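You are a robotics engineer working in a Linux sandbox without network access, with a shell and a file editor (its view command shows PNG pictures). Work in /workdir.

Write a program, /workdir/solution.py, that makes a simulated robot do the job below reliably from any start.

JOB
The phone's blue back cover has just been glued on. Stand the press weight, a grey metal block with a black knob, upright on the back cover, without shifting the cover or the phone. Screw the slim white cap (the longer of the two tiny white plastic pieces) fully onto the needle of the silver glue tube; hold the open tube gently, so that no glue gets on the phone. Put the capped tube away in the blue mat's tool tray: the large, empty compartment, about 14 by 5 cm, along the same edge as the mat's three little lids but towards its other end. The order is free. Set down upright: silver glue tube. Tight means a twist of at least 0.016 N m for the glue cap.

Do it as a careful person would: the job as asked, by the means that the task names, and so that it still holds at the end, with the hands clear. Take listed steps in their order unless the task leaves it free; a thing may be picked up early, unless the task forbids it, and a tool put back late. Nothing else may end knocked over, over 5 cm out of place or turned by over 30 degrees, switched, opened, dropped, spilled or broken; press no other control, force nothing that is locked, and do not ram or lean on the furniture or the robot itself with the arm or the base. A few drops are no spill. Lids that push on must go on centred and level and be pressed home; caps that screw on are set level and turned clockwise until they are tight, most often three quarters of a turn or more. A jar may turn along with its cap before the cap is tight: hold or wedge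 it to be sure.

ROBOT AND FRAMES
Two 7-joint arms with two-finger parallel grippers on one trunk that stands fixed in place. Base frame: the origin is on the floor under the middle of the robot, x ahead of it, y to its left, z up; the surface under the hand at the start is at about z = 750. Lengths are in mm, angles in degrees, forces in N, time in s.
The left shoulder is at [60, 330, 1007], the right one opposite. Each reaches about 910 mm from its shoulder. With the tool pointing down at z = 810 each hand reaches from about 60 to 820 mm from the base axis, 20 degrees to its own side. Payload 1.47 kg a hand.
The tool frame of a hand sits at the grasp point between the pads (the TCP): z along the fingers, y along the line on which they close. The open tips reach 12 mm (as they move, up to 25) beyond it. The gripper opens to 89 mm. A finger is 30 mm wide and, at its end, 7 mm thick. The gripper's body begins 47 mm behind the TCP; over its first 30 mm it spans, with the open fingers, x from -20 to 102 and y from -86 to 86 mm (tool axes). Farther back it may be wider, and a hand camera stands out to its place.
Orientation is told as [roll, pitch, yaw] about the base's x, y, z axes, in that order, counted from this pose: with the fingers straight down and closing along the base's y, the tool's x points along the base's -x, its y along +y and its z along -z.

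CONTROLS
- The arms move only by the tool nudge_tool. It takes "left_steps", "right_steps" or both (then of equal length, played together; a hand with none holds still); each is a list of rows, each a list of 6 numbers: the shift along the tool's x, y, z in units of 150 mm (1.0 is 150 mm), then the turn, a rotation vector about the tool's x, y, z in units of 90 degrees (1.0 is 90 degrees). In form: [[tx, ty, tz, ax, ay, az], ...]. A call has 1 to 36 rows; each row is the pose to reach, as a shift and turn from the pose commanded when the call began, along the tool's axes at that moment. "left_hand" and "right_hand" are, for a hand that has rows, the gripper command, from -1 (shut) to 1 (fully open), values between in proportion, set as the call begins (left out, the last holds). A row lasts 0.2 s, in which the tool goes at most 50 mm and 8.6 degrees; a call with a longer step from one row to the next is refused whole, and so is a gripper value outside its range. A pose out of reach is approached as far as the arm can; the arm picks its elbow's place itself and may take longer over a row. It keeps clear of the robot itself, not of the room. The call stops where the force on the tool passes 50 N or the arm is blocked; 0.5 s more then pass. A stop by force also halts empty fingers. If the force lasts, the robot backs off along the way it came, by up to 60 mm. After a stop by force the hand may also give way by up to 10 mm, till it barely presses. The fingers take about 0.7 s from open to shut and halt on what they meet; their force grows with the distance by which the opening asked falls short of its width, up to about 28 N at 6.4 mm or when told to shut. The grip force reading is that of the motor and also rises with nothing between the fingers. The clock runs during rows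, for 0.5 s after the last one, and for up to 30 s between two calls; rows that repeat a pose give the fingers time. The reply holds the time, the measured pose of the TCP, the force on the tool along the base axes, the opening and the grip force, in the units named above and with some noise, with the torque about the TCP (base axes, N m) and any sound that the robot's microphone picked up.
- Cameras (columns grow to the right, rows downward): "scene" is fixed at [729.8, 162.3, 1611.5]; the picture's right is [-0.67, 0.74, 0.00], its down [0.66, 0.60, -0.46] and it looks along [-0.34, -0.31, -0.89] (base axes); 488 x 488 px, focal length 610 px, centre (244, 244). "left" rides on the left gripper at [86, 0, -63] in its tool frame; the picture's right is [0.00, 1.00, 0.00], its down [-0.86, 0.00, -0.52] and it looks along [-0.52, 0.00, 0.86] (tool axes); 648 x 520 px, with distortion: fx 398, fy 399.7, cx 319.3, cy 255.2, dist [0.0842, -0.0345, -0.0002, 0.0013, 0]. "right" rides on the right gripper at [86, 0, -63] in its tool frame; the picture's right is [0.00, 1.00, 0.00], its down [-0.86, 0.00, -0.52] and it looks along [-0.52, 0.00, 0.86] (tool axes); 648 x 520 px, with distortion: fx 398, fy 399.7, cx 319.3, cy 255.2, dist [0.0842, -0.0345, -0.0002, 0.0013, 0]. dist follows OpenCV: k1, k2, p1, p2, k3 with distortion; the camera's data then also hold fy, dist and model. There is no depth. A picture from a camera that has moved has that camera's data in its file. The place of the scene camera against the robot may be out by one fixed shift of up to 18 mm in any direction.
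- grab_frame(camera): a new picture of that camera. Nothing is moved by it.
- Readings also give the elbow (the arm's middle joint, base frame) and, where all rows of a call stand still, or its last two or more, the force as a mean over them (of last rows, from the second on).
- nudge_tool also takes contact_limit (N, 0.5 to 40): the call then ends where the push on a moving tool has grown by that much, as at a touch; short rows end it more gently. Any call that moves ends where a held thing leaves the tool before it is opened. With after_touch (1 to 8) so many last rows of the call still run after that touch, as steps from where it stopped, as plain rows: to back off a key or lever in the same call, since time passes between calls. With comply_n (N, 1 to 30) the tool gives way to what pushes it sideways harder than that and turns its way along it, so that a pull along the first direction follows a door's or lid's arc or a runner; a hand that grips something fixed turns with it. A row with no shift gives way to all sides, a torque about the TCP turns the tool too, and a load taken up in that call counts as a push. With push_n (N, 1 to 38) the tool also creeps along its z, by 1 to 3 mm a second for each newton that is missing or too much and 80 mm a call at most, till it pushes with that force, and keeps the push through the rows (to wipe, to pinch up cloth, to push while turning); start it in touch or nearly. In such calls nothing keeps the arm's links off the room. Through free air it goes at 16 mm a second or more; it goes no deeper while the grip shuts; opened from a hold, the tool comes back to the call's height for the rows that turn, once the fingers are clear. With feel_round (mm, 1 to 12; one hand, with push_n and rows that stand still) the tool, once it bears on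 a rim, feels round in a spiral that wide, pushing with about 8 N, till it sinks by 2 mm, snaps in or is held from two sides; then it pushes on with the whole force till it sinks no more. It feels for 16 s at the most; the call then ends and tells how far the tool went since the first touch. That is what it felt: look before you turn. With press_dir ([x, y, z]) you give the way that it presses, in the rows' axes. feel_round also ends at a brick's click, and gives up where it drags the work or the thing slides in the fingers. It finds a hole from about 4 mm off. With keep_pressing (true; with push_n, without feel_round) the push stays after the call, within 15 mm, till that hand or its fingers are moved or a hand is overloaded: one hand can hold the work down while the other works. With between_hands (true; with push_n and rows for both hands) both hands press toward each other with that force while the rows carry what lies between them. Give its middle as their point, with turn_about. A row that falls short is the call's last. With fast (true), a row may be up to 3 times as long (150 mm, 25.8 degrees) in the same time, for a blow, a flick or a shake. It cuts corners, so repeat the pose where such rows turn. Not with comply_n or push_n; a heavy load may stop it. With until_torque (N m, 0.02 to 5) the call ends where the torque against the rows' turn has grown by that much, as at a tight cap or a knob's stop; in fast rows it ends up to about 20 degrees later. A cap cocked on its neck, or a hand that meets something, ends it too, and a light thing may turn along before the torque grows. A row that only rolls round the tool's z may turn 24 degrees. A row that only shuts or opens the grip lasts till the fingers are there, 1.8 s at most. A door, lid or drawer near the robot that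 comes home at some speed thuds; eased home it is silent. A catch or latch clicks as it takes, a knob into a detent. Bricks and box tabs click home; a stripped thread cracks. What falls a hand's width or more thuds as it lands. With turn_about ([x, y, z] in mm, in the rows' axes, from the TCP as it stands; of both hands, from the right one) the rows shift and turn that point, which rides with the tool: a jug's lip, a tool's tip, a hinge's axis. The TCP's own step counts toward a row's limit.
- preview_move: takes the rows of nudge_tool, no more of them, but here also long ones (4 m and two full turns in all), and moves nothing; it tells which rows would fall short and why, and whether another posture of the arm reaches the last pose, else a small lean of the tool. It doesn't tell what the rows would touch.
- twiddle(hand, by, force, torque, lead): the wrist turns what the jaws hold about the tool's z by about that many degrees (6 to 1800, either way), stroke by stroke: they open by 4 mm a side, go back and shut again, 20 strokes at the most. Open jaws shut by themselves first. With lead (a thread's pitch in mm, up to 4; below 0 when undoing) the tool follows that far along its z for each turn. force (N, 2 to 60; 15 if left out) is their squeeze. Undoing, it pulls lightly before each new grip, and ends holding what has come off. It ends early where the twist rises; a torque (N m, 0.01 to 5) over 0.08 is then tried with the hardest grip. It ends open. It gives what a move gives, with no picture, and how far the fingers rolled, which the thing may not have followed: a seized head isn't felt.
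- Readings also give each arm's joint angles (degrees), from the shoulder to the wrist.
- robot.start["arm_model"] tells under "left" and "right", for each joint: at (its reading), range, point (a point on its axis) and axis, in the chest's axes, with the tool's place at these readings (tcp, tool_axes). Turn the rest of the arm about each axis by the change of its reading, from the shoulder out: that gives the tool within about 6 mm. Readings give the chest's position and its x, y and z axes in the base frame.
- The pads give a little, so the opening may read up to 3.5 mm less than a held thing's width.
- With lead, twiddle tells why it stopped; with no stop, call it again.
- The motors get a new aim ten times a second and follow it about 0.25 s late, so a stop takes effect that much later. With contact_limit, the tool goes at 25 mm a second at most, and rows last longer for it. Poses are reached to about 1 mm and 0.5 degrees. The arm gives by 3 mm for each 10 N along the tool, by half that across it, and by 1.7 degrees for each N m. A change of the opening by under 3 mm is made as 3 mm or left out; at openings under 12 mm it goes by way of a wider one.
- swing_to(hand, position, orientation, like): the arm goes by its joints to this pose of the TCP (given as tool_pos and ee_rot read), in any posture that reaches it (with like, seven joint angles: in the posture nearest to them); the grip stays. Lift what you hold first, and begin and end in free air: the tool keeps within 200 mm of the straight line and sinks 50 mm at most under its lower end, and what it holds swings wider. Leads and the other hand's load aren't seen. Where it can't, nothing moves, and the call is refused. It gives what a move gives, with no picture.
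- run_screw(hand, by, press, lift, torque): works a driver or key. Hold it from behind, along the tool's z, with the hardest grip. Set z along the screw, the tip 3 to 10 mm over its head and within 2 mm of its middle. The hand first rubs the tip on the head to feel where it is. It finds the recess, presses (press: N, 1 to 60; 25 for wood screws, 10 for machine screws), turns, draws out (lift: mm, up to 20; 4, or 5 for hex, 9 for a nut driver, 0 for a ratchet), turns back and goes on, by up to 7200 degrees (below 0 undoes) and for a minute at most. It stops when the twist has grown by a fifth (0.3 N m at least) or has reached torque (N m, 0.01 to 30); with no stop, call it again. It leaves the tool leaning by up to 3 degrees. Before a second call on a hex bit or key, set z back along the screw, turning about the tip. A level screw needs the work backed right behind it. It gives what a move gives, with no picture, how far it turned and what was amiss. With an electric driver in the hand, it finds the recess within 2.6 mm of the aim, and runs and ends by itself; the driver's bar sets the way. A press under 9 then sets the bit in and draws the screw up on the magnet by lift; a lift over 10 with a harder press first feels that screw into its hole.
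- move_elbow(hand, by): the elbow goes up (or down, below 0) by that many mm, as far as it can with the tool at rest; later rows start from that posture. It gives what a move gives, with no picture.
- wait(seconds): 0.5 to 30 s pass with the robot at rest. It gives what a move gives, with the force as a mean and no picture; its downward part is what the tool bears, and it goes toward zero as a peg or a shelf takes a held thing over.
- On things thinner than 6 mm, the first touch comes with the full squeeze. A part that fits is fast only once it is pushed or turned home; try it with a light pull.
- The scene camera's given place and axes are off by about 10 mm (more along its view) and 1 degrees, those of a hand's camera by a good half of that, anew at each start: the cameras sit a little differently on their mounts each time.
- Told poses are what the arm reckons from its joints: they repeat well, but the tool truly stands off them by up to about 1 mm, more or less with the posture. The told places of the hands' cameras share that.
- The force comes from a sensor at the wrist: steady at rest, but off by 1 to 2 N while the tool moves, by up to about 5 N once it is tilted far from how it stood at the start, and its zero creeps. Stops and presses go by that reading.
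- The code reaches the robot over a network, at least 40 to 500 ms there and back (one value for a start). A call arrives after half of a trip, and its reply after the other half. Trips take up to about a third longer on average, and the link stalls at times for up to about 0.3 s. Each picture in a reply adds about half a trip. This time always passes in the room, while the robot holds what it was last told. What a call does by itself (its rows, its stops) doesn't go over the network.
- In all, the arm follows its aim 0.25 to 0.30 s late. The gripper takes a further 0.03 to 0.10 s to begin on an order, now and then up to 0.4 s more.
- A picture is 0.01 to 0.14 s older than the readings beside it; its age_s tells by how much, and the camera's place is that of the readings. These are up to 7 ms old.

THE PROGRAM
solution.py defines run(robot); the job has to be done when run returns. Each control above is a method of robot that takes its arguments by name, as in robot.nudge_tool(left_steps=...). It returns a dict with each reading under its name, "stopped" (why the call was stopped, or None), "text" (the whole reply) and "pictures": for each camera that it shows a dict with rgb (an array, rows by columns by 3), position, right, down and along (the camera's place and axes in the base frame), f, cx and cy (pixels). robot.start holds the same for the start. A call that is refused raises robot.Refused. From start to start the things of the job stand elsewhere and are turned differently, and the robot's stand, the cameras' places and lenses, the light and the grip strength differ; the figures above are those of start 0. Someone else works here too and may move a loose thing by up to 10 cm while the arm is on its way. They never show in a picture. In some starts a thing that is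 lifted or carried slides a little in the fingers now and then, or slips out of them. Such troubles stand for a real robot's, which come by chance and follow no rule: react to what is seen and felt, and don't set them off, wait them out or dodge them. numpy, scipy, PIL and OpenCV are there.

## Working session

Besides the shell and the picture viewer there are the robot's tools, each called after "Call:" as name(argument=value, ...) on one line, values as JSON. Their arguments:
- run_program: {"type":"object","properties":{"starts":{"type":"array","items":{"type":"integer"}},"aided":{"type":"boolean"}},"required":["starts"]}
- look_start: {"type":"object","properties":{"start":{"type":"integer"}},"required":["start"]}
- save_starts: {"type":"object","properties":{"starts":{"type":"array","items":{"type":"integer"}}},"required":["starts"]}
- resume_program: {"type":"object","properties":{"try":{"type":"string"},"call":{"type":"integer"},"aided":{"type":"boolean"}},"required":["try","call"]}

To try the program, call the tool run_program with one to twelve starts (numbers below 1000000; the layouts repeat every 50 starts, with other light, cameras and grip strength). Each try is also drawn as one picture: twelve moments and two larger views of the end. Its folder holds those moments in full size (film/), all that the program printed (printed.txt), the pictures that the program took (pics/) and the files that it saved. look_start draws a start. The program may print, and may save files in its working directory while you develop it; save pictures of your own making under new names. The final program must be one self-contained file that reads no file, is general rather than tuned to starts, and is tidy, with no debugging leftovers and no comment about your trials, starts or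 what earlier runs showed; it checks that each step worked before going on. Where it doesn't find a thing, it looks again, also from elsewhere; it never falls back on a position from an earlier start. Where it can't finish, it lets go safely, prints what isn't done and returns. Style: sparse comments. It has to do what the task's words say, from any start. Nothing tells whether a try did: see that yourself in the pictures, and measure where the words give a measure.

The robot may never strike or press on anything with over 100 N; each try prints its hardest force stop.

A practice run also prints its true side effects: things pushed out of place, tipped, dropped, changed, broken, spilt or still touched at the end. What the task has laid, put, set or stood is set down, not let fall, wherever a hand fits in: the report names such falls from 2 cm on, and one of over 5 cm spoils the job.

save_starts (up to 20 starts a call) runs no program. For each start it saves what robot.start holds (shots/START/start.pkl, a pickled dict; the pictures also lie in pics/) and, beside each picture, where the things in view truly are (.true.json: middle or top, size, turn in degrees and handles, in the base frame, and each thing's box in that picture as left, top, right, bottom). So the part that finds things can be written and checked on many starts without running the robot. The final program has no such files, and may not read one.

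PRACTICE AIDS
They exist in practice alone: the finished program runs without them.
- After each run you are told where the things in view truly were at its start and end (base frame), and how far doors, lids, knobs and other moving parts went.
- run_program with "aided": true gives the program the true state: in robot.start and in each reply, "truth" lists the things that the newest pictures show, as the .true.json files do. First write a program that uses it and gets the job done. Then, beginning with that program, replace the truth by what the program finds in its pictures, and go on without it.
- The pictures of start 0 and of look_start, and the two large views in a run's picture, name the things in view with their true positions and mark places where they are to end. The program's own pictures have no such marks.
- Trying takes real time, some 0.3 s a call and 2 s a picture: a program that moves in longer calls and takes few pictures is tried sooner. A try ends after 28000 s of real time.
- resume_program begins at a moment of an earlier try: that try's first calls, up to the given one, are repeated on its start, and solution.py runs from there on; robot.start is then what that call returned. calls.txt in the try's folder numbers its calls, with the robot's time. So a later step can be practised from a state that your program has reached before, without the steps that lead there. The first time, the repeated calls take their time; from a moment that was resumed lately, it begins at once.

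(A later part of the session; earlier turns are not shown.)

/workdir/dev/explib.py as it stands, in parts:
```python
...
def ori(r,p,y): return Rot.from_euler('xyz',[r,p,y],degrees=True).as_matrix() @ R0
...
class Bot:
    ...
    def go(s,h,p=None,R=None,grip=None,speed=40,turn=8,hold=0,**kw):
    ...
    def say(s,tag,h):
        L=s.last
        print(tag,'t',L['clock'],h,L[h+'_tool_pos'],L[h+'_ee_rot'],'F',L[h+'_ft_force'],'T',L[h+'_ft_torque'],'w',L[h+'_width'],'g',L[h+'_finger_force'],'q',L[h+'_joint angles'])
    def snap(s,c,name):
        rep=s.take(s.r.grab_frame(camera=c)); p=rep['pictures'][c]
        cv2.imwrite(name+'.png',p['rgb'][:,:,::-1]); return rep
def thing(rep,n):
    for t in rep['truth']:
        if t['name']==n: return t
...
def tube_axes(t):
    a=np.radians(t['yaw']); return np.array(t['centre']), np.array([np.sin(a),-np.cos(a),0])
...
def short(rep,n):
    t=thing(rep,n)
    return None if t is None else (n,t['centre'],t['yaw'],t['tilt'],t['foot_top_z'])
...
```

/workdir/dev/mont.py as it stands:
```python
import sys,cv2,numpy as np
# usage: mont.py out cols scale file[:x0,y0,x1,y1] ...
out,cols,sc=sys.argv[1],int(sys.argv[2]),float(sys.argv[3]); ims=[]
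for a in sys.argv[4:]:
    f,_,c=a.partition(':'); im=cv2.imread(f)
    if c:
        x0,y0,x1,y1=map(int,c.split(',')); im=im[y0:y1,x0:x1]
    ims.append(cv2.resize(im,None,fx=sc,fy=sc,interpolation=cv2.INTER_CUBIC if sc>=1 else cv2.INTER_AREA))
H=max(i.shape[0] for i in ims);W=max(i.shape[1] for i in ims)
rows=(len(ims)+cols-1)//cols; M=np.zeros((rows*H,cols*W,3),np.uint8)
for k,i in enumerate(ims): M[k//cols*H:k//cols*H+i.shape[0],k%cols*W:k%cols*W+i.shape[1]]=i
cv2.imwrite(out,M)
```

View /workdir/pics/m.png

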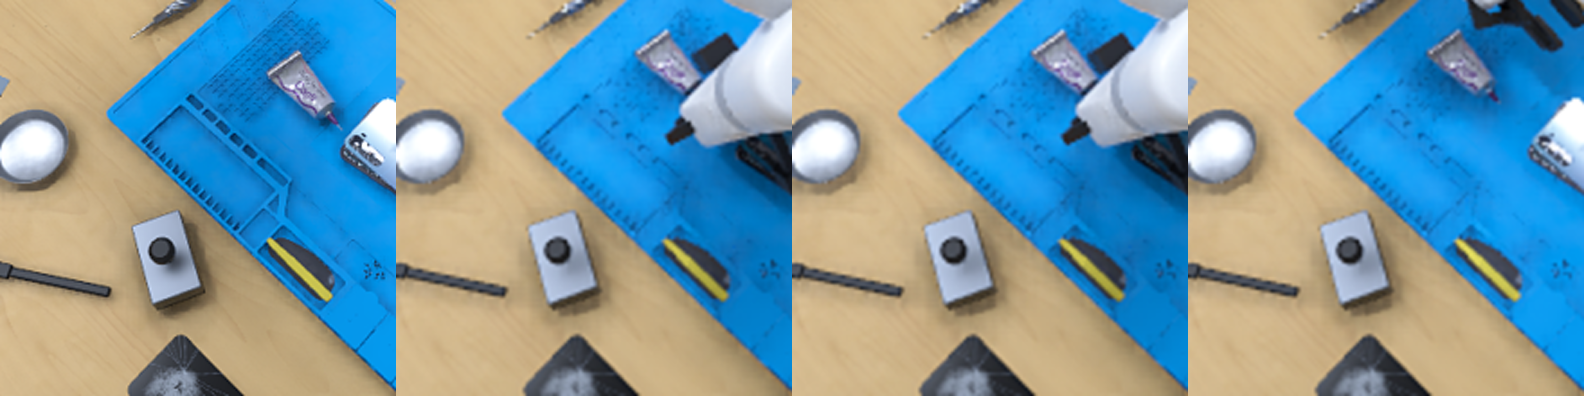

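Call:
resume_program(try="014_start0", call=1, aided=true)

```text
start 0: the program ran to its end; ended at 42 s after 21 calls; force stops 0; side effects: glue tube/cap is still touched; picture: runs/015_start0/film.png
truly, at the start (base frame, mm): press weight middle [718.0, -95.0, 776.0], turned 63.0 degrees; phone back cover middle [484.0, 25.0, 762.0], turned -90.0 degrees; glue tube middle [501.0, -112.0, 766.0], turned 171.0 degrees; mat tool tray top [622.0, -137.0, 753.0], turned -90.0 degrees; glue cap middle [483.0, 139.0, 757.0], turned -175.0 degrees; paste jar lid middle [423.0, 300.0, 769.0], turned -90.0 degrees; stained wipe middle [458.0, 271.0, 754.0], its own corners [[463.0, 239.0, 750.0], [457.0, 232.0, 751.0], [450.0, 239.0, 752.0], [450.0, 248.0, 753.0]], 31% lying open; solder paste jar middle [423.0, 300.0, 760.0], turned -90.0 degrees; holder thumb screw middle [546.0, 282.0, 772.0], turned to 0.0 degrees (shut 0.0, open 360.0); opened phone middle [484.0, 25.0, 757.0], turned -83.0 degrees; screwdriver swivel cap middle [455.0, -286.0, 759.0], turned to 0.0 degrees (shut 0.0, open 360.0); dispensing tip middle [593.0, 151.0, 756.0], turned -144.0 degrees; holder backstop middle [546.0, 282.0, 760.0], slid to 0.0 (shut 0.0, open 20.0); metal opening pick middle [585.0, 105.0, 755.0], turned -90.0 degrees; sensor ribbon middle [462.0, -18.0, 762.0]; precision screwdriver middle [520.0, -297.0, 757.0], turned 81.0 degrees
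truly, at the end (base frame, mm): press weight middle [718.0, -95.0, 776.0], turned 63.0 degrees; phone back cover middle [484.0, 25.0, 762.0], turned -90.0 degrees; glue tube middle [502.0, -151.0, 766.0], turned 173.0 degrees; mat tool tray top [622.0, -137.0, 753.0], turned -90.0 degrees; glue cap middle [433.0, -86.0, 901.0], turned 90.0 degrees; precision screwdriver middle [520.0, -297.0, 757.0], turned 81.0 degrees; sensor ribbon middle [462.0, -18.0, 762.0]; silicone repair mat middle [510.0, -31.0, 754.0], turned -90.0 degrees; opened phone middle [484.0, 25.0, 757.0], turned -83.0 degrees; plastic pry card middle [634.0, 3.0, 753.0], turned -90.0 degrees; yellow spudger middle [640.0, 3.0, 757.0], turned -90.0 degrees; metal opening pick middle [585.0, 105.0, 755.0], turned -90.0 degrees; battery charger middle [533.0, -497.0, 758.0], turned -90.0 degrees; right mat lid middle [635.0, 74.0, 759.0], turned to -0.0 degrees (shut 0.0, open 150.0); steel parts dish middle [735.0, -285.0, 758.0], turned -90.0 degrees; dispensing tip middle [593.0, 151.0, 756.0], turned -144.0 degrees
truly, parts that move: holder thumb screw turns from 0 (shut) to 360 (open) degrees: 0 at the start, 0 to 0 on the way, 0 at the end; screwdriver swivel cap turns from 0 (shut) to 360 (open) degrees: 0 at the start, 0 to 0 on the way, 0 at the end; holder backstop slides from 0 (shut) to 20 (open) mm: 0 at the start, 0 to 0 on the way, 0 at the end; sprung holder jaw slides from 0 (shut) to 24 (open) mm: -0 at the start, -0 to -0 on the way, -0 at the end; stripper switch slides from 0 (shut) to 8 (open) mm: 0 at the start, 0 to 0 on the way, 0 at the end; holder side jaw slides from 0 (shut) to 16 (open) mm: 0 at the start, 0 to 0 on the way, 0 at the end; right mat lid turns from 0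 (shut) to 150 (open) degrees: -0 at the start, -0 to -0 on the way, -0 at the end; left mat lid turns from 0 (shut) to 150 (open) degrees: -0 at the start, -0 to -0 on the way, -0 at the end
grip t 10.0 right [503.7, -94.1, 783.1] [-0.1, -25.2, -98.9] F [0.0, 0.2, 0.1] T [-0.01, 0.0, 0.01] w 28.0 g 0.2 q [71.0, 42.3, -42.2, 102.2, 9.5, 62.3, -54.0]
('glue tube', [502.0, -151.0, 766.0], 173.0, 90, [753.0, 780.0])
touch t 23.4 right [429.9, -100.0, 790.2] [-0.6, 65.1, -90.8] F [-0.4, 0.0, 0.2] T [-0.03, -0.02, -0.06] w 28.0 g 0.0 q [37.4, 26.3, -32.2, 138.7, 93.4, 76.8, -158.8]
('glue tube', [502.0, -151.0, 766.0], 173.0, 90, [753.0, 780.0])
{'name': 'glue tube', 'centre': [502.0, -151.0, 766.0], 'size': [42.0, 27.0, 106.0], 'yaw': 173.0, 'tilt': 90, 'foot_top_z': [753.0, 780.0]}
cap t 34.9 left [481.9, 153.2, 781.8] [-0.3, 44.9, 94.9] F [-0.3, 0.0, 0.2] T [0.02, -0.02, -0.02] w 8.4 g 27.4 q [30.0, 19.9, -23.2, 134.4, 80.1, 51.9, -143.3]
('glue cap', [484.0, 138.0, 758.0], -174.0, 91, [754.0, 763.0])
('glue cap', [483.0, 138.0, 799.0], -174.0, 91, [794.0, 803.0])
over t 41.3 left [410.6, -85.4, 915.3] [0.1, -45.0, 0.0] F [0.1, 0.2, 0.2] T [0.0, 0.06, -0.03] w 8.4 g 27.8 q [64.4, 8.4, -4.0, 125.4, -65.7, 41.9, -69.7]
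('glue cap', [433.0, -86.0, 900.0], 90.0, 1, [887.0, 914.0]) ('glue tube', [502.0, -151.0, 766.0], 173.0, 90, [753.0, 780.0])
```

```bash
cd /workdir; cat > dev/e7.py <<'E'
def run(robot):
    b=Bot(robot)
    b.go('left',[450,300,950])
    for h in (60,30,None):
        c,n=tube_axes(thing(b.last,'glue tube')); c[0]+=0.5
        R=ori(0,-25,np.degrees(np.arctan2(n[1],n[0]))-180)
        P=c+n*18; P[2]=783
        b.go('right',P+[0,0,h or 0],R,grip=50 if h else 40,speed=40 if h else 10)
    b.go('right',grip=28.4,hold=3); b.say('grip','right')
    b.go('right',P+[0,0,25]-n*15,speed=10)
    Q=np.array([430,-100,850.])
    b.go('right',Q,ori(0,65,-90),turn=5); print(short(b.last,'glue tube'))
    b.go('right',Q-[0,0,60],speed=1.5,contact_limit=1.0); b.say('touch','right'); print(short(b.last,'glue tube'))
    b.go('right',grip=55,hold=4)
    b.go('right',b.cmd['right'][0]+[0,-90,20],speed=15); t=thing(b.snap('right','a'),'glue tube'); print(t)
    c,m=tube_axes(thing(robot.start,'glue cap'))
    R=ori(0,45,95)
    P=c+m*17; P[2]=753+27.6+0.8
    b.go('left',P+[0,0,50],R,grip=24)
    b.go('left',P,speed=10); b.snap('left','b')
    b.go('left',grip=0,hold=5); b.say('cap','left'); print(short(b.last,'glue cap'))
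    b.go('left',P+[0,0,40],speed=10);  print(short(b.snap('left','c'),'glue cap'))
    b.go('left',[430,60,900],ori(0,0,45))
    b.go('left',[407,-85,915],ori(0,-45,0)); b.say('over','left');  print(short(b.snap('left','d'),'glue cap'),short(b.snap('right','e'),'glue tube'))
E
cat dev/explib.py dev/e7.py > solution.py
```

```text
(no output)
```

Call:
run_program(starts=[0], aided=true)

```text
start 0: the program ran to its end; ended at 37 s after 21 calls; force stops 0; side effects: glue tube/cap is still touched; picture: runs/016_start0/film.png
truly, at the start (base frame, mm): press weight middle [718.0, -95.0, 776.0], turned 63.0 degrees; phone back cover middle [484.0, 25.0, 762.0], turned -90.0 degrees; glue tube middle [501.0, -112.0, 766.0], turned 171.0 degrees; mat tool tray top [622.0, -137.0, 753.0], turned -90.0 degrees; glue cap middle [483.0, 139.0, 757.0], turned -175.0 degrees; paste jar lid middle [423.0, 300.0, 769.0], turned -90.0 degrees; stained wipe middle [458.0, 271.0, 754.0], its own corners [[463.0, 239.0, 750.0], [457.0, 232.0, 751.0], [450.0, 239.0, 752.0], [450.0, 248.0, 753.0]], 31% lying open; solder paste jar middle [423.0, 300.0, 760.0], turned -90.0 degrees; holder thumb screw middle [546.0, 282.0, 772.0], turned to 0.0 degrees (shut 0.0, open 360.0); opened phone middle [484.0, 25.0, 757.0], turned -83.0 degrees; screwdriver swivel cap middle [455.0, -286.0, 759.0], turned to 0.0 degrees (shut 0.0, open 360.0); dispensing tip middle [593.0, 151.0, 756.0], turned -144.0 degrees; holder backstop middle [546.0, 282.0, 760.0], slid to 0.0 (shut 0.0, open 20.0); metal opening pick middle [585.0, 105.0, 755.0], turned -90.0 degrees; sensor ribbon middle [462.0, -18.0, 762.0]; precision screwdriver middle [520.0, -297.0, 757.0],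 turned 81.0 degrees
truly, at the end (base frame, mm): press weight middle [718.0, -95.0, 776.0], turned 63.0 degrees; phone back cover middle [484.0, 25.0, 762.0], turned -90.0 degrees; glue tube middle [431.0, -83.0, 806.0], turned 180.0 degrees; mat tool tray top [622.0, -137.0, 753.0], turned -90.0 degrees; glue cap middle [430.0, -85.0, 897.0], turned 95.0 degrees; precision screwdriver middle [520.0, -297.0, 757.0], turned 81.0 degrees; sensor ribbon middle [462.0, -18.0, 762.0]; silicone repair mat middle [510.0, -31.0, 754.0], turned -90.0 degrees; opened phone middle [484.0, 25.0, 757.0], turned -83.0 degrees; plastic pry card middle [634.0, 3.0, 753.0], turned -90.0 degrees; yellow spudger middle [640.0, 3.0, 757.0], turned -90.0 degrees; metal opening pick middle [585.0, 105.0, 755.0], turned -90.0 degrees; right mat lid middle [635.0, 74.0, 759.0], turned to -0.0 degrees (shut 0.0, open 150.0); steel parts dish middle [735.0, -285.0, 758.0], turned -90.0 degrees; battery charger middle [533.0, -497.0, 758.0], turned -90.0 degrees; dispensing tip middle [593.0, 151.0, 756.0], turned -144.0 degrees
truly, parts that move: holder thumb screw turns from 0 (shut) to 360 (open) degrees: 0 at the start, 0 to 0 on the way, 0 at the end; screwdriver swivel cap turns from 0 (shut) to 360 (open) degrees: 0 at the start, 0 to 0 on the way, 0 at the end; holder backstop slides from 0 (shut) to 20 (open) mm: 0 at the start, 0 to 0 on the way, 0 at the end; sprung holder jaw slides from 0 (shut) to 24 (open) mm: -0 at the start, -0 to -0 on the way, -0 at the end; stripper switch slides from 0 (shut) to 8 (open) mm: 0 at the start, 0 to 0 on the way, 0 at the end; holder side jaw slides from 0 (shut) to 16 (open) mm: 0 at the start, 0 to 0 on the way, 0 at the end; right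 mat lid turns from 0 (shut) to 150 (open) degrees: -0 at the start, -0 to -0 on the way, -0 at the end; left mat lid turns from 0 (shut) to 150 (open) degrees: -0 at the start, -0 to -0 on the way, -0 at the end
grip t 8.6 right [503.9, -94.0, 782.6] [-0.1, -25.1, -99.0] F [0.0, 0.4, 0.3] T [0.01, 0.02, -0.01] w 30.4 g 5.9 q [71.1, 42.4, -42.4, 102.2, 9.7, 62.3, -54.1]
('glue tube', [432.0, -83.0, 832.0], 180.0, 0, [779.0, 885.0])
  stopped stopped in row 18 (right hand): the force on the tool changed by as much as was asked; the commanded pose now lies on the row's line, as far along as the tool got [ 0.1  0.1 33.9] []
touch t 18.7 right [430.1, -99.9, 823.9] [-0.2, 64.9, -90.2] F [-0.5, -0.7, 0.5] T [0.0, -0.04, -0.07] w 30.4 g 5.7 q [39.7, 19.4, -34.7, 140.4, 89.8, 74.5, -154.4]
('glue tube', [431.0, -83.0, 806.0], 180.0, 0, [753.0, 859.0])
{'name': 'glue tube', 'centre': [431.0, -83.0, 806.0], 'size': [42.0, 27.0, 106.0], 'yaw': 180.0, 'tilt': 0, 'foot_top_z': [753.0, 859.0]}
cap t 30.0 left [480.9, 156.0, 781.7] [-0.2, 45.0, 94.8] F [-0.4, 0.2, 0.4] T [-0.04, -0.02, -0.02] w 8.4 g 27.4 q [27.2, 19.5, -20.8, 134.6, 79.3, 51.4, -143.5]
('glue cap', [482.0, 138.0, 757.0], -180.0, 92, [752.0, 763.0])
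('glue cap', [482.0, 138.0, 797.0], -180.0, 92, [792.0, 802.0])
over t 36.6 left [406.0, -85.3, 914.6] [0.0, -45.0, 0.0] F [0.2, 0.2, 0.3] T [0.01, 0.09, -0.05] w 8.4 g 28.1 q [61.7, 8.1, -0.7, 125.8, -66.1, 42.4, -69.0]
('glue cap', [430.0, -85.0, 897.0], 95.0, 5, [883.0, 910.0]) ('glue tube', [431.0, -83.0, 806.0], 180.0, 0, [753.0, 859.0])
```

```bash
cd /workdir/runs/016_start0; rm ../../pics/m.png; tail -1 calls.txt; python3 ../../dev/mont.py ../../pics/m.png 3 0.8 d.png e.png film/11*.png
```

```text
21 36.8 s grab_frame
```

View /workdir/pics/m.png

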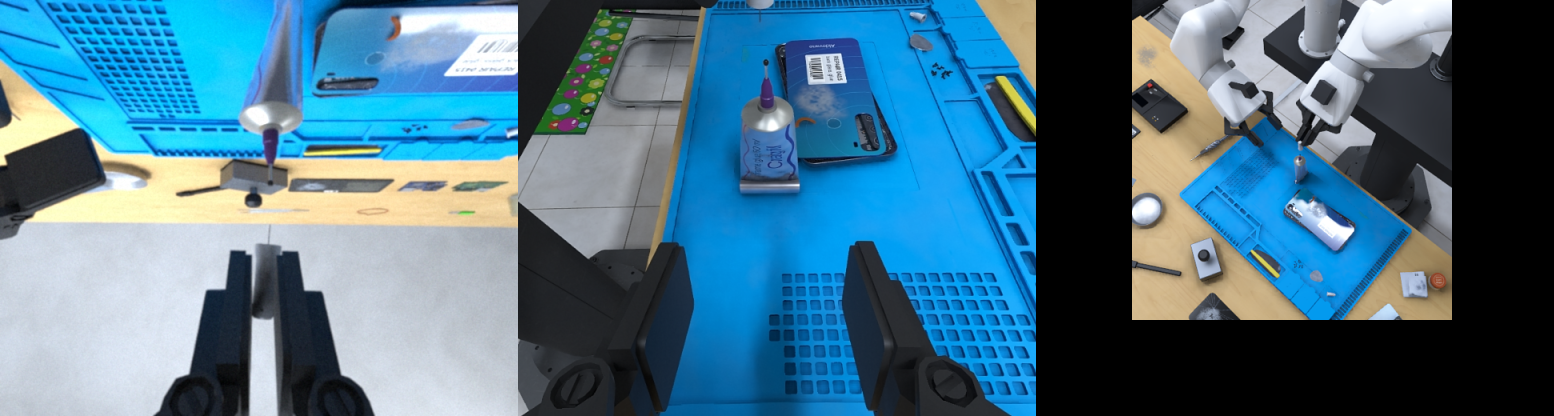

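```bash
cd /workdir; ls; ls dev; cat dev/explib.py; cat dev/e7.py; ls runs
```

```text
dev
pics
runs
shots
solution.py
start0
e1.py
e2.py
e3.py
e4.py
e5.py
e6.py
e7.py
e8.py
e9.py
explib.py
mont.py
summ.py
import numpy as np, cv2, pickle, time
from scipy.spatial.transform import Rotation as Rot
R0 = np.diag([-1.0, 1.0, -1.0])
def ori(r,p,y): return Rot.from_euler('xyz',[r,p,y],degrees=True).as_matrix() @ R0
def rpy(R): return Rot.from_matrix(R @ R0).as_euler('xyz',degrees=True)
class Bot:
    def __init__(s, robot):
        s.r=robot; s.last=dict(robot.start); s.cmd={}
        for h in ('left','right'): s.cmd[h]=s.pose(h)
        s.log=[]
    def pose(s,h): return np.array(s.last[h+'_tool_pos'],float), ori(*s.last[h+'_ee_rot'])
    def take(s,rep):
        s.last.update(rep); return rep
    def rows(s,h,p,R,speed=40,turn=8,n=None):
        p0,Ra=s.cmd[h]
        d=Ra.T@(np.array(p,float)-p0); w=Rot.from_matrix(Ra.T@R).as_rotvec(degrees=True)
        if n is None: n=int(max(1,np.ceil(np.linalg.norm(d)/speed),np.ceil(np.linalg.norm(w)/turn)))
        return [list(d*k/n/150)+list(w*k/n/90) for k in range(1,n+1)]
    def go(s,h,p=None,R=None,grip=None,speed=40,turn=8,hold=0,**kw):
        if p is None: p=s.cmd[h][0]
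        if R is None: R=s.cmd[h][1]
        rows=s.rows(h,p,R,speed,turn)
        if len(rows)+hold>36: rows=s.rows(h,p,R,n=36-hold)
        rows+= [rows[-1]]*hold
        a={h+'_steps':[[float(x) for x in r] for r in rows]}
        if grip is not None: a[h+'_hand']=float(np.clip(grip/44.4-1,-1,1))
        rep=s.take(s.r.nudge_tool(**a,**kw))
        s.cmd[h]=(np.array(p,float),R)
        if not rep['stopped'] and np.linalg.norm(s.pose(h)[0]-p)>2.5: print('  short',np.round(s.pose(h)[0]-p,1),extra(rep))
        if rep['stopped'] or kw.get('push_n') or kw.get('comply_n') or np.linalg.norm(s.pose(h)[0]-p)>10:
            print('  stopped',str(rep['stopped'])[:200],np.round(s.pose(h)[0]-p,1),extra(rep)); s.cmd[h]=s.pose(h)
        return rep
    def say(s,tag,h):
        L=s.last
        print(tag,'t',L['clock'],h,L[h+'_tool_pos'],L[h+'_ee_rot'],'F',L[h+'_ft_force'],'T',L[h+'_ft_torque'],'w',L[h+'_width'],'g',L[h+'_finger_force'],'q',L[h+'_joint angles'])
    def snap(s,c,name):
        rep=s.take(s.r.grab_frame(camera=c)); p=rep['pictures'][c]
        cv2.imwrite(name+'.png',p['rgb'][:,:,::-1]); return rep
def thing(rep,n):
    for t in rep['truth']:
        if t['name']==n: return t
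def tr(rep,n):
    t=thing(rep,n)
    return None if t is None else {k:v for k,v in t.items() if k not in('name','size','box')}
def gentle(b,h,w0,target=7):
    w=w0
    while True:
        b.go(h,grip=w,hold=3); L=b.last; print('   cmd',w,L[h+'_width'],L[h+'_finger_force'])
        if L[h+'_width']-w>0.5: break
        w-=3
    w=L[h+'_width']-2.4
    b.go(h,grip=w+6,hold=2); b.go(h,grip=w,hold=4); L=b.last; print('   cmd',w,L[h+'_width'],L[h+'_finger_force'])
    return w
def extra(rep):
    return [l for l in rep['text'].split('\n') if not l.startswith(('left_','right_','clock','chest','stopped')) and 'joints allow' not in l]

def tube_axes(t):
    a=np.radians(t['yaw']); return np.array(t['centre']), np.array([np.sin(a),-np.cos(a),0])
def gentle(b,h,w=31.0):
    for k in range(12):
        b.go(h,grip=w+5,hold=1); b.go(h,grip=w,hold=3); F=b.last[h+'_finger_force']
        print('   gentle %.1f'%w,b.last[h+'_width'],F)
        if F<0.6: w-=0.8
        elif F<2.8: w-=0.35
        elif F>4.6: w+=0.3
        else: return w
def short(rep,n):
    t=thing(rep,n)
    return None if t is None else (n,t['centre'],t['yaw'],t['tilt'],t['foot_top_z'])
def pivot(b,h,local,target,R,**kw):
    return b.go(h,np.array(target)-R@np.array(local),R,**kw)
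def run(robot):
    b=Bot(robot)
    b.go('left',[450,300,950])
    for h in (60,30,None):
        c,n=tube_axes(thing(b.last,'glue tube')); c[0]+=0.5
        R=ori(0,-25,np.degrees(np.arctan2(n[1],n[0]))-180)
        P=c+n*18; P[2]=783
        b.go('right',P+[0,0,h or 0],R,grip=50 if h else 40,speed=40 if h else 10)
    b.go('right',grip=28.4,hold=3); b.say('grip','right')
    b.go('right',P+[0,0,25]-n*15,speed=10)
    Q=np.array([430,-100,850.])
    b.go('right',Q,ori(0,65,-90),turn=5); print(short(b.last,'glue tube'))
    b.go('right',Q-[0,0,60],speed=1.5,contact_limit=1.0); b.say('touch','right'); print(short(b.last,'glue tube'))
    b.go('right',grip=55,hold=4)
    b.go('right',b.cmd['right'][0]+[0,-90,20],speed=15); t=thing(b.snap('right','a'),'glue tube'); print(t)
    c,m=tube_axes(thing(robot.start,'glue cap'))
    R=ori(0,45,95)
    P=c+m*17; P[2]=753+27.6+0.8
    b.go('left',P+[0,0,50],R,grip=24)
    b.go('left',P,speed=10); b.snap('left','b')
    b.go('left',grip=0,hold=5); b.say('cap','left'); print(short(b.last,'glue cap'))
    b.go('left',P+[0,0,40],speed=10);  print(short(b.snap('left','c'),'glue cap'))
    b.go('left',[430,60,900],ori(0,0,45))
    b.go('left',[407,-85,915],ori(0,-45,0)); b.say('over','left');  print(short(b.snap('left','d'),'glue cap'),short(b.snap('right','e'),'glue tube'))
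004_start0
005_start0
006_start0
007_start0
008_start0
009_start0
010_start0
010_start2
010_start8
011_start0
012_start0
013_start0
014_start0
015_start0
016_start0
```

View /workdir/start0/pics/000_scene.png

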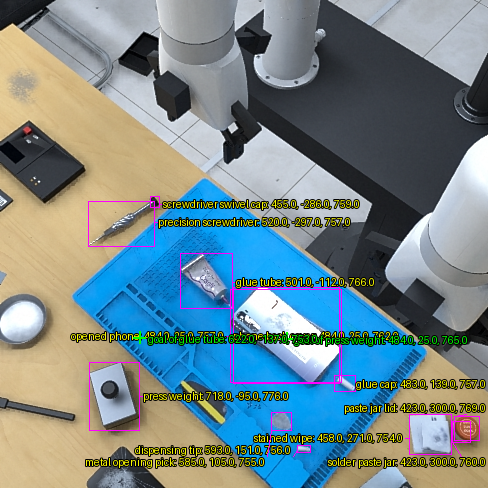

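```bash
cd /workdir; cat dev/e8.py; echo ------; cat dev/e9.py; echo -----; cat runs/016_start0/calls.txt | cut -c1-200; ls runs/016_start0 runs/016_start0/pics; cat runs/016_start0/printed.txt | cut -c1-400
```

```text
def run(robot):
    b=Bot(robot)
    b.go('left',[450,300,950])
    c,n=tube_axes(thing(robot.start,'glue tube')); c[0]+=0.5
    R=ori(0,-25,-99)
    P=c+n*18; P[2]=783
    b.go('right',P+[0,0,60],R,grip=50)
    b.go('right',P,speed=10)
    h='right'
    for w in (31,30.2,29.85,29.5,29.15,28.35,28,27.2):
        b.go(h,grip=w+5,hold=1); print('open',b.last['right_width'])
        b.go(h,grip=w,hold=0); L=b.last; print(w,L['clock'],L['right_width'],L['right_finger_force'],L['right_ft_force'])
        for k in range(2):
            b.take(robot.wait(seconds=0.5)); L=b.last; print(w,L['clock'],L['right_width'],L['right_finger_force'],L['right_ft_force'])
        print({k:v for k,v in thing(b.snap('right','b%03d'%round(400-w*10)),'glue tube').items() if k!='name'})
------
def sweep(b,robot,h,ws,op):
    for w in ws:
        b.go(h,grip=op,hold=2)
        b.go(h,grip=w,hold=0); out=[(b.last[h+'_width'],b.last[h+'_finger_force'])]
        for k in range(3):
            b.take(robot.wait(seconds=0.5)); out.append((b.last[h+'_width'],b.last[h+'_finger_force']))
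        print('cmd',w,out)
    b.go(h,grip=op+10,hold=2)
def run(robot):
    b=Bot(robot)
    b.go('left',[450,300,950])
    t=thing(robot.start,'press weight'); yaw=(t['yaw']+180)%180-180
    P=np.array(t['centre']); P[2]=786
    b.go('right',P+[0,0,60],ori(0,0,yaw),grip=70); b.go('right',P,speed=10)
    sweep(b,robot,'right',[48,47.5,47.2,46.9,46.6,46.3,46,45.5,45,44,43],55)
    b.go('right',P+[0,0,60])
    c,n=tube_axes(thing(robot.start,'glue tube')); c[0]+=0.5
    R=ori(0,-25,-99)
    P=c+n*18; P[2]=783
    b.go('right',P+[0,0,60],R,grip=50)
    b.go('right',P,speed=10)
    sweep(b,robot,'right',[28.0,28.3,28.6,28.8,29.0,29.2,29.4],37)
    R=ori(0,-20,-99)
    P=c+n*8; P[2]=783
    b.go('right',P,R,speed=10)
    sweep(b,robot,'right',[32.6,32.3,32,31.7,31.4,31.1,30.8,30.5,30.2],39)
-----
1 1.4 s nudge_tool
2 4.6 s nudge_tool
3 5.6 s nudge_tool
4 7.0 s nudge_tool
5 8.6 s nudge_tool
6 9.8 s nudge_tool
7 14.6 s nudge_tool
8 18.7 s nudge_tool
9 20.5 s nudge_tool
10 22.5 s nudge_tool
11 22.6 s grab_frame
12 25.9 s nudge_tool
13 27.6 s nudge_tool
14 27.7 s grab_frame
15 30.0 s nudge_tool
16 31.6 s nudge_tool
17 31.7 s grab_frame
18 34.3 s nudge_tool
19 36.6 s nudge_tool
20 36.7 s grab_frame
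21 36.8 s grab_frame
runs/016_start0:
a.png
b.png
c.png
calls.txt
d.png
e.png
film
film.png
pics
printed.txt
solution.py

runs/016_start0/pics:
000_left.json
000_left.png
000_right.json
000_right.png
000_scene.json
000_scene.png
014_right.json
014_right.png
018_left.json
018_left.png
022_left.json
022_left.png
026_left.json
026_left.png
027_right.json
027_right.png
grip t 8.6 right [503.9, -94.0, 782.6] [-0.1, -25.1, -99.0] F [0.0, 0.4, 0.3] T [0.01, 0.02, -0.01] w 30.4 g 5.9 q [71.1, 42.4, -42.4, 102.2, 9.7, 62.3, -54.1]
('glue tube', [432.0, -83.0, 832.0], 180.0, 0, [779.0, 885.0])
  stopped stopped in row 18 (right hand): the force on the tool changed by as much as was asked; the commanded pose now lies on the row's line, as far along as the tool got [ 0.1  0.1 33.9] []
touch t 18.7 right [430.1, -99.9, 823.9] [-0.2, 64.9, -90.2] F [-0.5, -0.7, 0.5] T [0.0, -0.04, -0.07] w 30.4 g 5.7 q [39.7, 19.4, -34.7, 140.4, 89.8, 74.5, -154.4]
('glue tube', [431.0, -83.0, 806.0], 180.0, 0, [753.0, 859.0])
{'name': 'glue tube', 'centre': [431.0, -83.0, 806.0], 'size': [42.0, 27.0, 106.0], 'yaw': 180.0, 'tilt': 0, 'foot_top_z': [753.0, 859.0]}
cap t 30.0 left [480.9, 156.0, 781.7] [-0.2, 45.0, 94.8] F [-0.4, 0.2, 0.4] T [-0.04, -0.02, -0.02] w 8.4 g 27.4 q [27.2, 19.5, -20.8, 134.6, 79.3, 51.4, -143.5]
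('glue cap', [482.0, 138.0, 757.0], -180.0, 92, [752.0, 763.0])
('glue cap', [482.0, 138.0, 797.0], -180.0, 92, [792.0, 802.0])
over t 36.6 left [406.0, -85.3, 914.6] [0.0, -45.0, 0.0] F [0.2, 0.2, 0.3] T [0.01, 0.09, -0.05] w 8.4 g 28.1 q [61.7, 8.1, -0.7, 125.8, -66.1, 42.4, -69.0]
('glue cap', [430.0, -85.0, 897.0], 95.0, 5, [883.0, 910.0]) ('glue tube', [431.0, -83.0, 806.0], 180.0, 0, [753.0, 859.0])
```

```bash
cd /workdir; rm -f pics/m.png; python3 dev/mont.py pics/m.png 2 1 runs/016_start0/b.png runs/016_start0/c.png runs/016_start0/d.png runs/016_start0/e.png
```

```text
(no output)
```

View /workdir/pics/m.png

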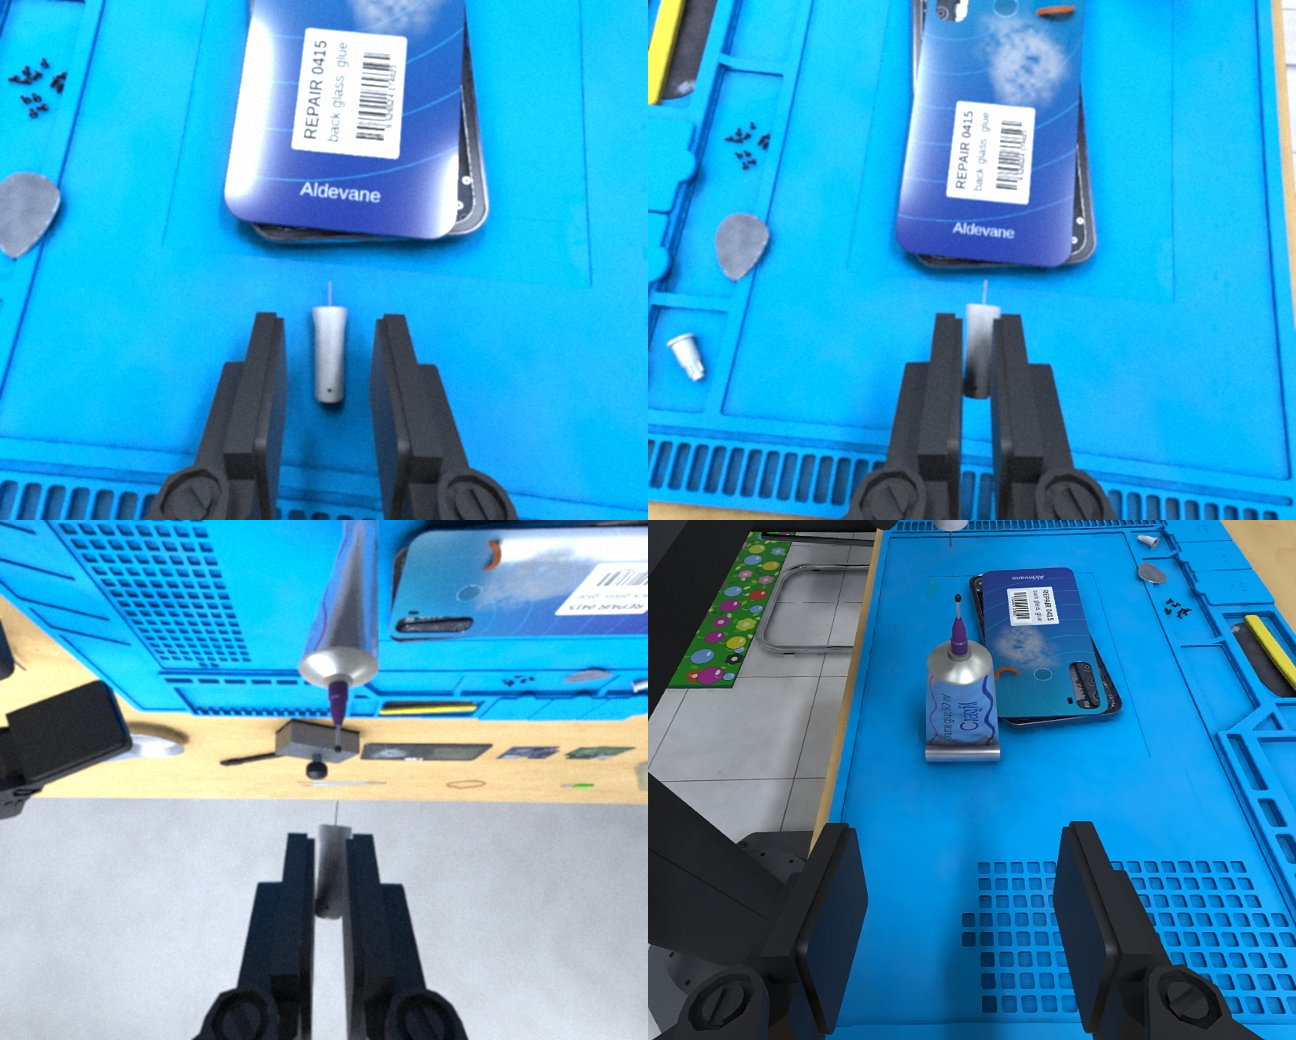

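```bash
cd /workdir; cat > dev/e10.py <<'EOF'
def both(b,tag):
    b.snap('left',tag+'l'); c=short(b.last,'glue cap'); b.snap('right',tag+'r'); print(tag,c,short(b.last,'glue tube'))
def run(robot):
    b=Bot(robot)
    b.go('right',[430,-175,850],ori(0,50,-90))
    p=b.cmd['left'][0]+[0.8,1.0,0]
    b.go('left',p); both(b,'a')
    b.go('left',p-[0,0,18],speed=3,contact_limit=1.0); both(b,'b'); b.say('b','left')
    b.go('left',p-[0,0,26],speed=1,contact_limit=1.0); both(b,'c'); b.say('c','left')
    b.go('left',p-[0,0,45],speed=1,contact_limit=1.5); both(b,'d'); b.say('d','left')
    b.go('left',grip=24,hold=4); both(b,'e')
EOF
cat dev/explib.py dev/e10.py > solution.py
```

```text
(no output)
```

Call:
resume_program(try="016_start0", call=21, aided=true)

```text
start 0: the program ran to its end; ended at 50 s after 16 calls; force stops 0; side effects: none; picture: runs/017_start0/film.png
truly, at the start (base frame, mm): press weight middle [718.0, -95.0, 776.0], turned 63.0 degrees; phone back cover middle [484.0, 25.0, 762.0], turned -90.0 degrees; glue tube middle [501.0, -112.0, 766.0], turned 171.0 degrees; mat tool tray top [622.0, -137.0, 753.0], turned -90.0 degrees; glue cap middle [483.0, 139.0, 757.0], turned -175.0 degrees; paste jar lid middle [423.0, 300.0, 769.0], turned -90.0 degrees; stained wipe middle [458.0, 271.0, 754.0], its own corners [[463.0, 239.0, 750.0], [457.0, 232.0, 751.0], [450.0, 239.0, 752.0], [450.0, 248.0, 753.0]], 31% lying open; solder paste jar middle [423.0, 300.0, 760.0], turned -90.0 degrees; holder thumb screw middle [546.0, 282.0, 772.0], turned to 0.0 degrees (shut 0.0, open 360.0); opened phone middle [484.0, 25.0, 757.0], turned -83.0 degrees; screwdriver swivel cap middle [455.0, -286.0, 759.0], turned to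 0.0 degrees (shut 0.0, open 360.0); dispensing tip middle [593.0, 151.0, 756.0], turned -144.0 degrees; holder backstop middle [546.0, 282.0, 760.0], slid to 0.0 (shut 0.0, open 20.0); metal opening pick middle [585.0, 105.0, 755.0], turned -90.0 degrees; sensor ribbon middle [462.0, -18.0, 762.0]; precision screwdriver middle [520.0, -297.0, 757.0], turned 81.0 degrees
truly, at the end (base frame, mm): press weight middle [718.0, -95.0, 776.0], turned 63.0 degrees; phone back cover middle [484.0, 25.0, 762.0], turned -90.0 degrees; glue tube middle [430.0, -78.0, 806.0], turned 179.0 degrees; mat tool tray top [622.0, -137.0, 753.0], turned -90.0 degrees; glue cap middle [430.0, -78.0, 852.0], turned 95.0 degrees; sensor ribbon middle [462.0, -18.0, 762.0]; precision screwdriver middle [520.0, -297.0, 757.0], turned 81.0 degrees; silicone repair mat middle [510.0, -31.0, 754.0], turned -90.0 degrees; opened phone middle [484.0, 25.0, 757.0], turned -83.0 degrees; tiny phone screw middle [585.0, 58.0, 754.0], turned 169.0 degrees; tiny phone screw middle [593.0, 48.0, 754.0], turned 25.0 degrees; tiny phone screw middle [594.0, 54.0, 754.0], turned 150.0 degrees; tiny phone screw middle [598.0, 52.0, 754.0], turned 10.0 degrees; tiny phone screw middle [589.0, 66.0, 754.0], turned 100.0 degrees; tiny phone screw middle [592.0, 62.0, 754.0], turned 50.0 degrees; tiny phone screw middle [601.0, 56.0, 754.0], turned 95.0 degrees
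truly, parts that move: holder thumb screw turns from 0 (shut) to 360 (open) degrees: 0 at the start, 0 to 0 on the way, 0 at the end; screwdriver swivel cap turns from 0 (shut) to 360 (open) degrees: 0 at the start, 0 to 0 on the way, 0 at the end; holder backstop slides from 0 (shut) to 20 (open) mm: 0 at the start, 0 to 0 on the way, 0 at the end; sprung holder jaw slides from 0 (shut) to 24 (open) mm: -0 at the start, -0 to -0 on the way, -0 at the end; stripper switch slides from 0 (shut) to 8 (open) mm: 0 at the start, 0 to 0 on the way, 0 at the end; holder side jaw slides from 0 (shut) to 16 (open) mm: 0 at the start, 0 to 0 on the way, 0 at the end; right mat lid turns from 0 (shut) to 150 (open) degrees: -0 at the start, -0 to -0 on the way, -0 at the end; left mat lid turns from 0 (shut) to 150 (open) degrees: -0 at the start, -0 to -0 on the way, -0 at the end
a ('glue cap', [432.0, -83.0, 897.0], 95.0, 5, [883.0, 910.0]) ('glue tube', [431.0, -83.0, 806.0], 180.0, 0, [753.0, 859.0])
b ('glue cap', [432.0, -83.0, 879.0], 95.0, 5, [866.0, 893.0]) ('glue tube', [431.0, -83.0, 806.0], 180.0, 0, [753.0, 859.0])
b t 40.8 left [407.9, -84.2, 897.2] [0.0, -44.9, 0.1] F [-0.1, 0.0, 0.2] T [0.01, 0.03, -0.02] w 8.4 g 27.7 q [66.5, 10.0, -6.3, 126.2, -67.7, 40.4, -66.6]
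c ('glue cap', [432.0, -84.0, 871.0], 95.0, 5, [857.0, 884.0]) ('glue tube', [431.0, -83.0, 806.0], 180.0, 0, [753.0, 859.0])
c t 43.3 left [407.9, -84.1, 889.0] [0.0, -44.9, 0.1] F [0.2, 0.1, 0.1] T [0.01, 0.04, -0.03] w 8.4 g 27.7 q [66.4, 11.0, -6.4, 126.2, -68.8, 39.9, -65.2]
d ('glue cap', [432.0, -84.0, 852.0], 94.0, 4, [839.0, 866.0]) ('glue tube', [431.0, -81.0, 806.0], 179.0, 3, [752.0, 860.0])
d t 47.9 left [407.7, -84.1, 870.5] [0.0, -44.9, 0.0] F [-0.3, 0.2, 0.1] T [0.0, 0.03, -0.04] w 8.4 g 27.8 q [66.3, 13.3, -6.5, 126.2, -71.2, 38.8, -62.0]
e ('glue cap', [430.0, -78.0, 852.0], 95.0, 0, [839.0, 865.0]) ('glue tube', [430.0, -78.0, 806.0], 179.0, 0, [753.0, 859.0])
```

```bash
cd /workdir; rm -f pics/m.png; R=runs/017_start0; python3 dev/mont.py pics/m.png 5 1.0 $R/al.png:200,100,460,450 $R/bl.png:200,100,460,450 $R/cl.png:200,100,460,450 $R/dl.png:200,100,460,450 $R/el.png:200,100,460,450 $R/ar.png:200,0,460,350 $R/br.png:200,0,460,350 $R/cr.png:200,0,460,350 $R/dr.png:200,0,460,350 $R/er.png:200,0,460,350
```

```text
(no output)
```

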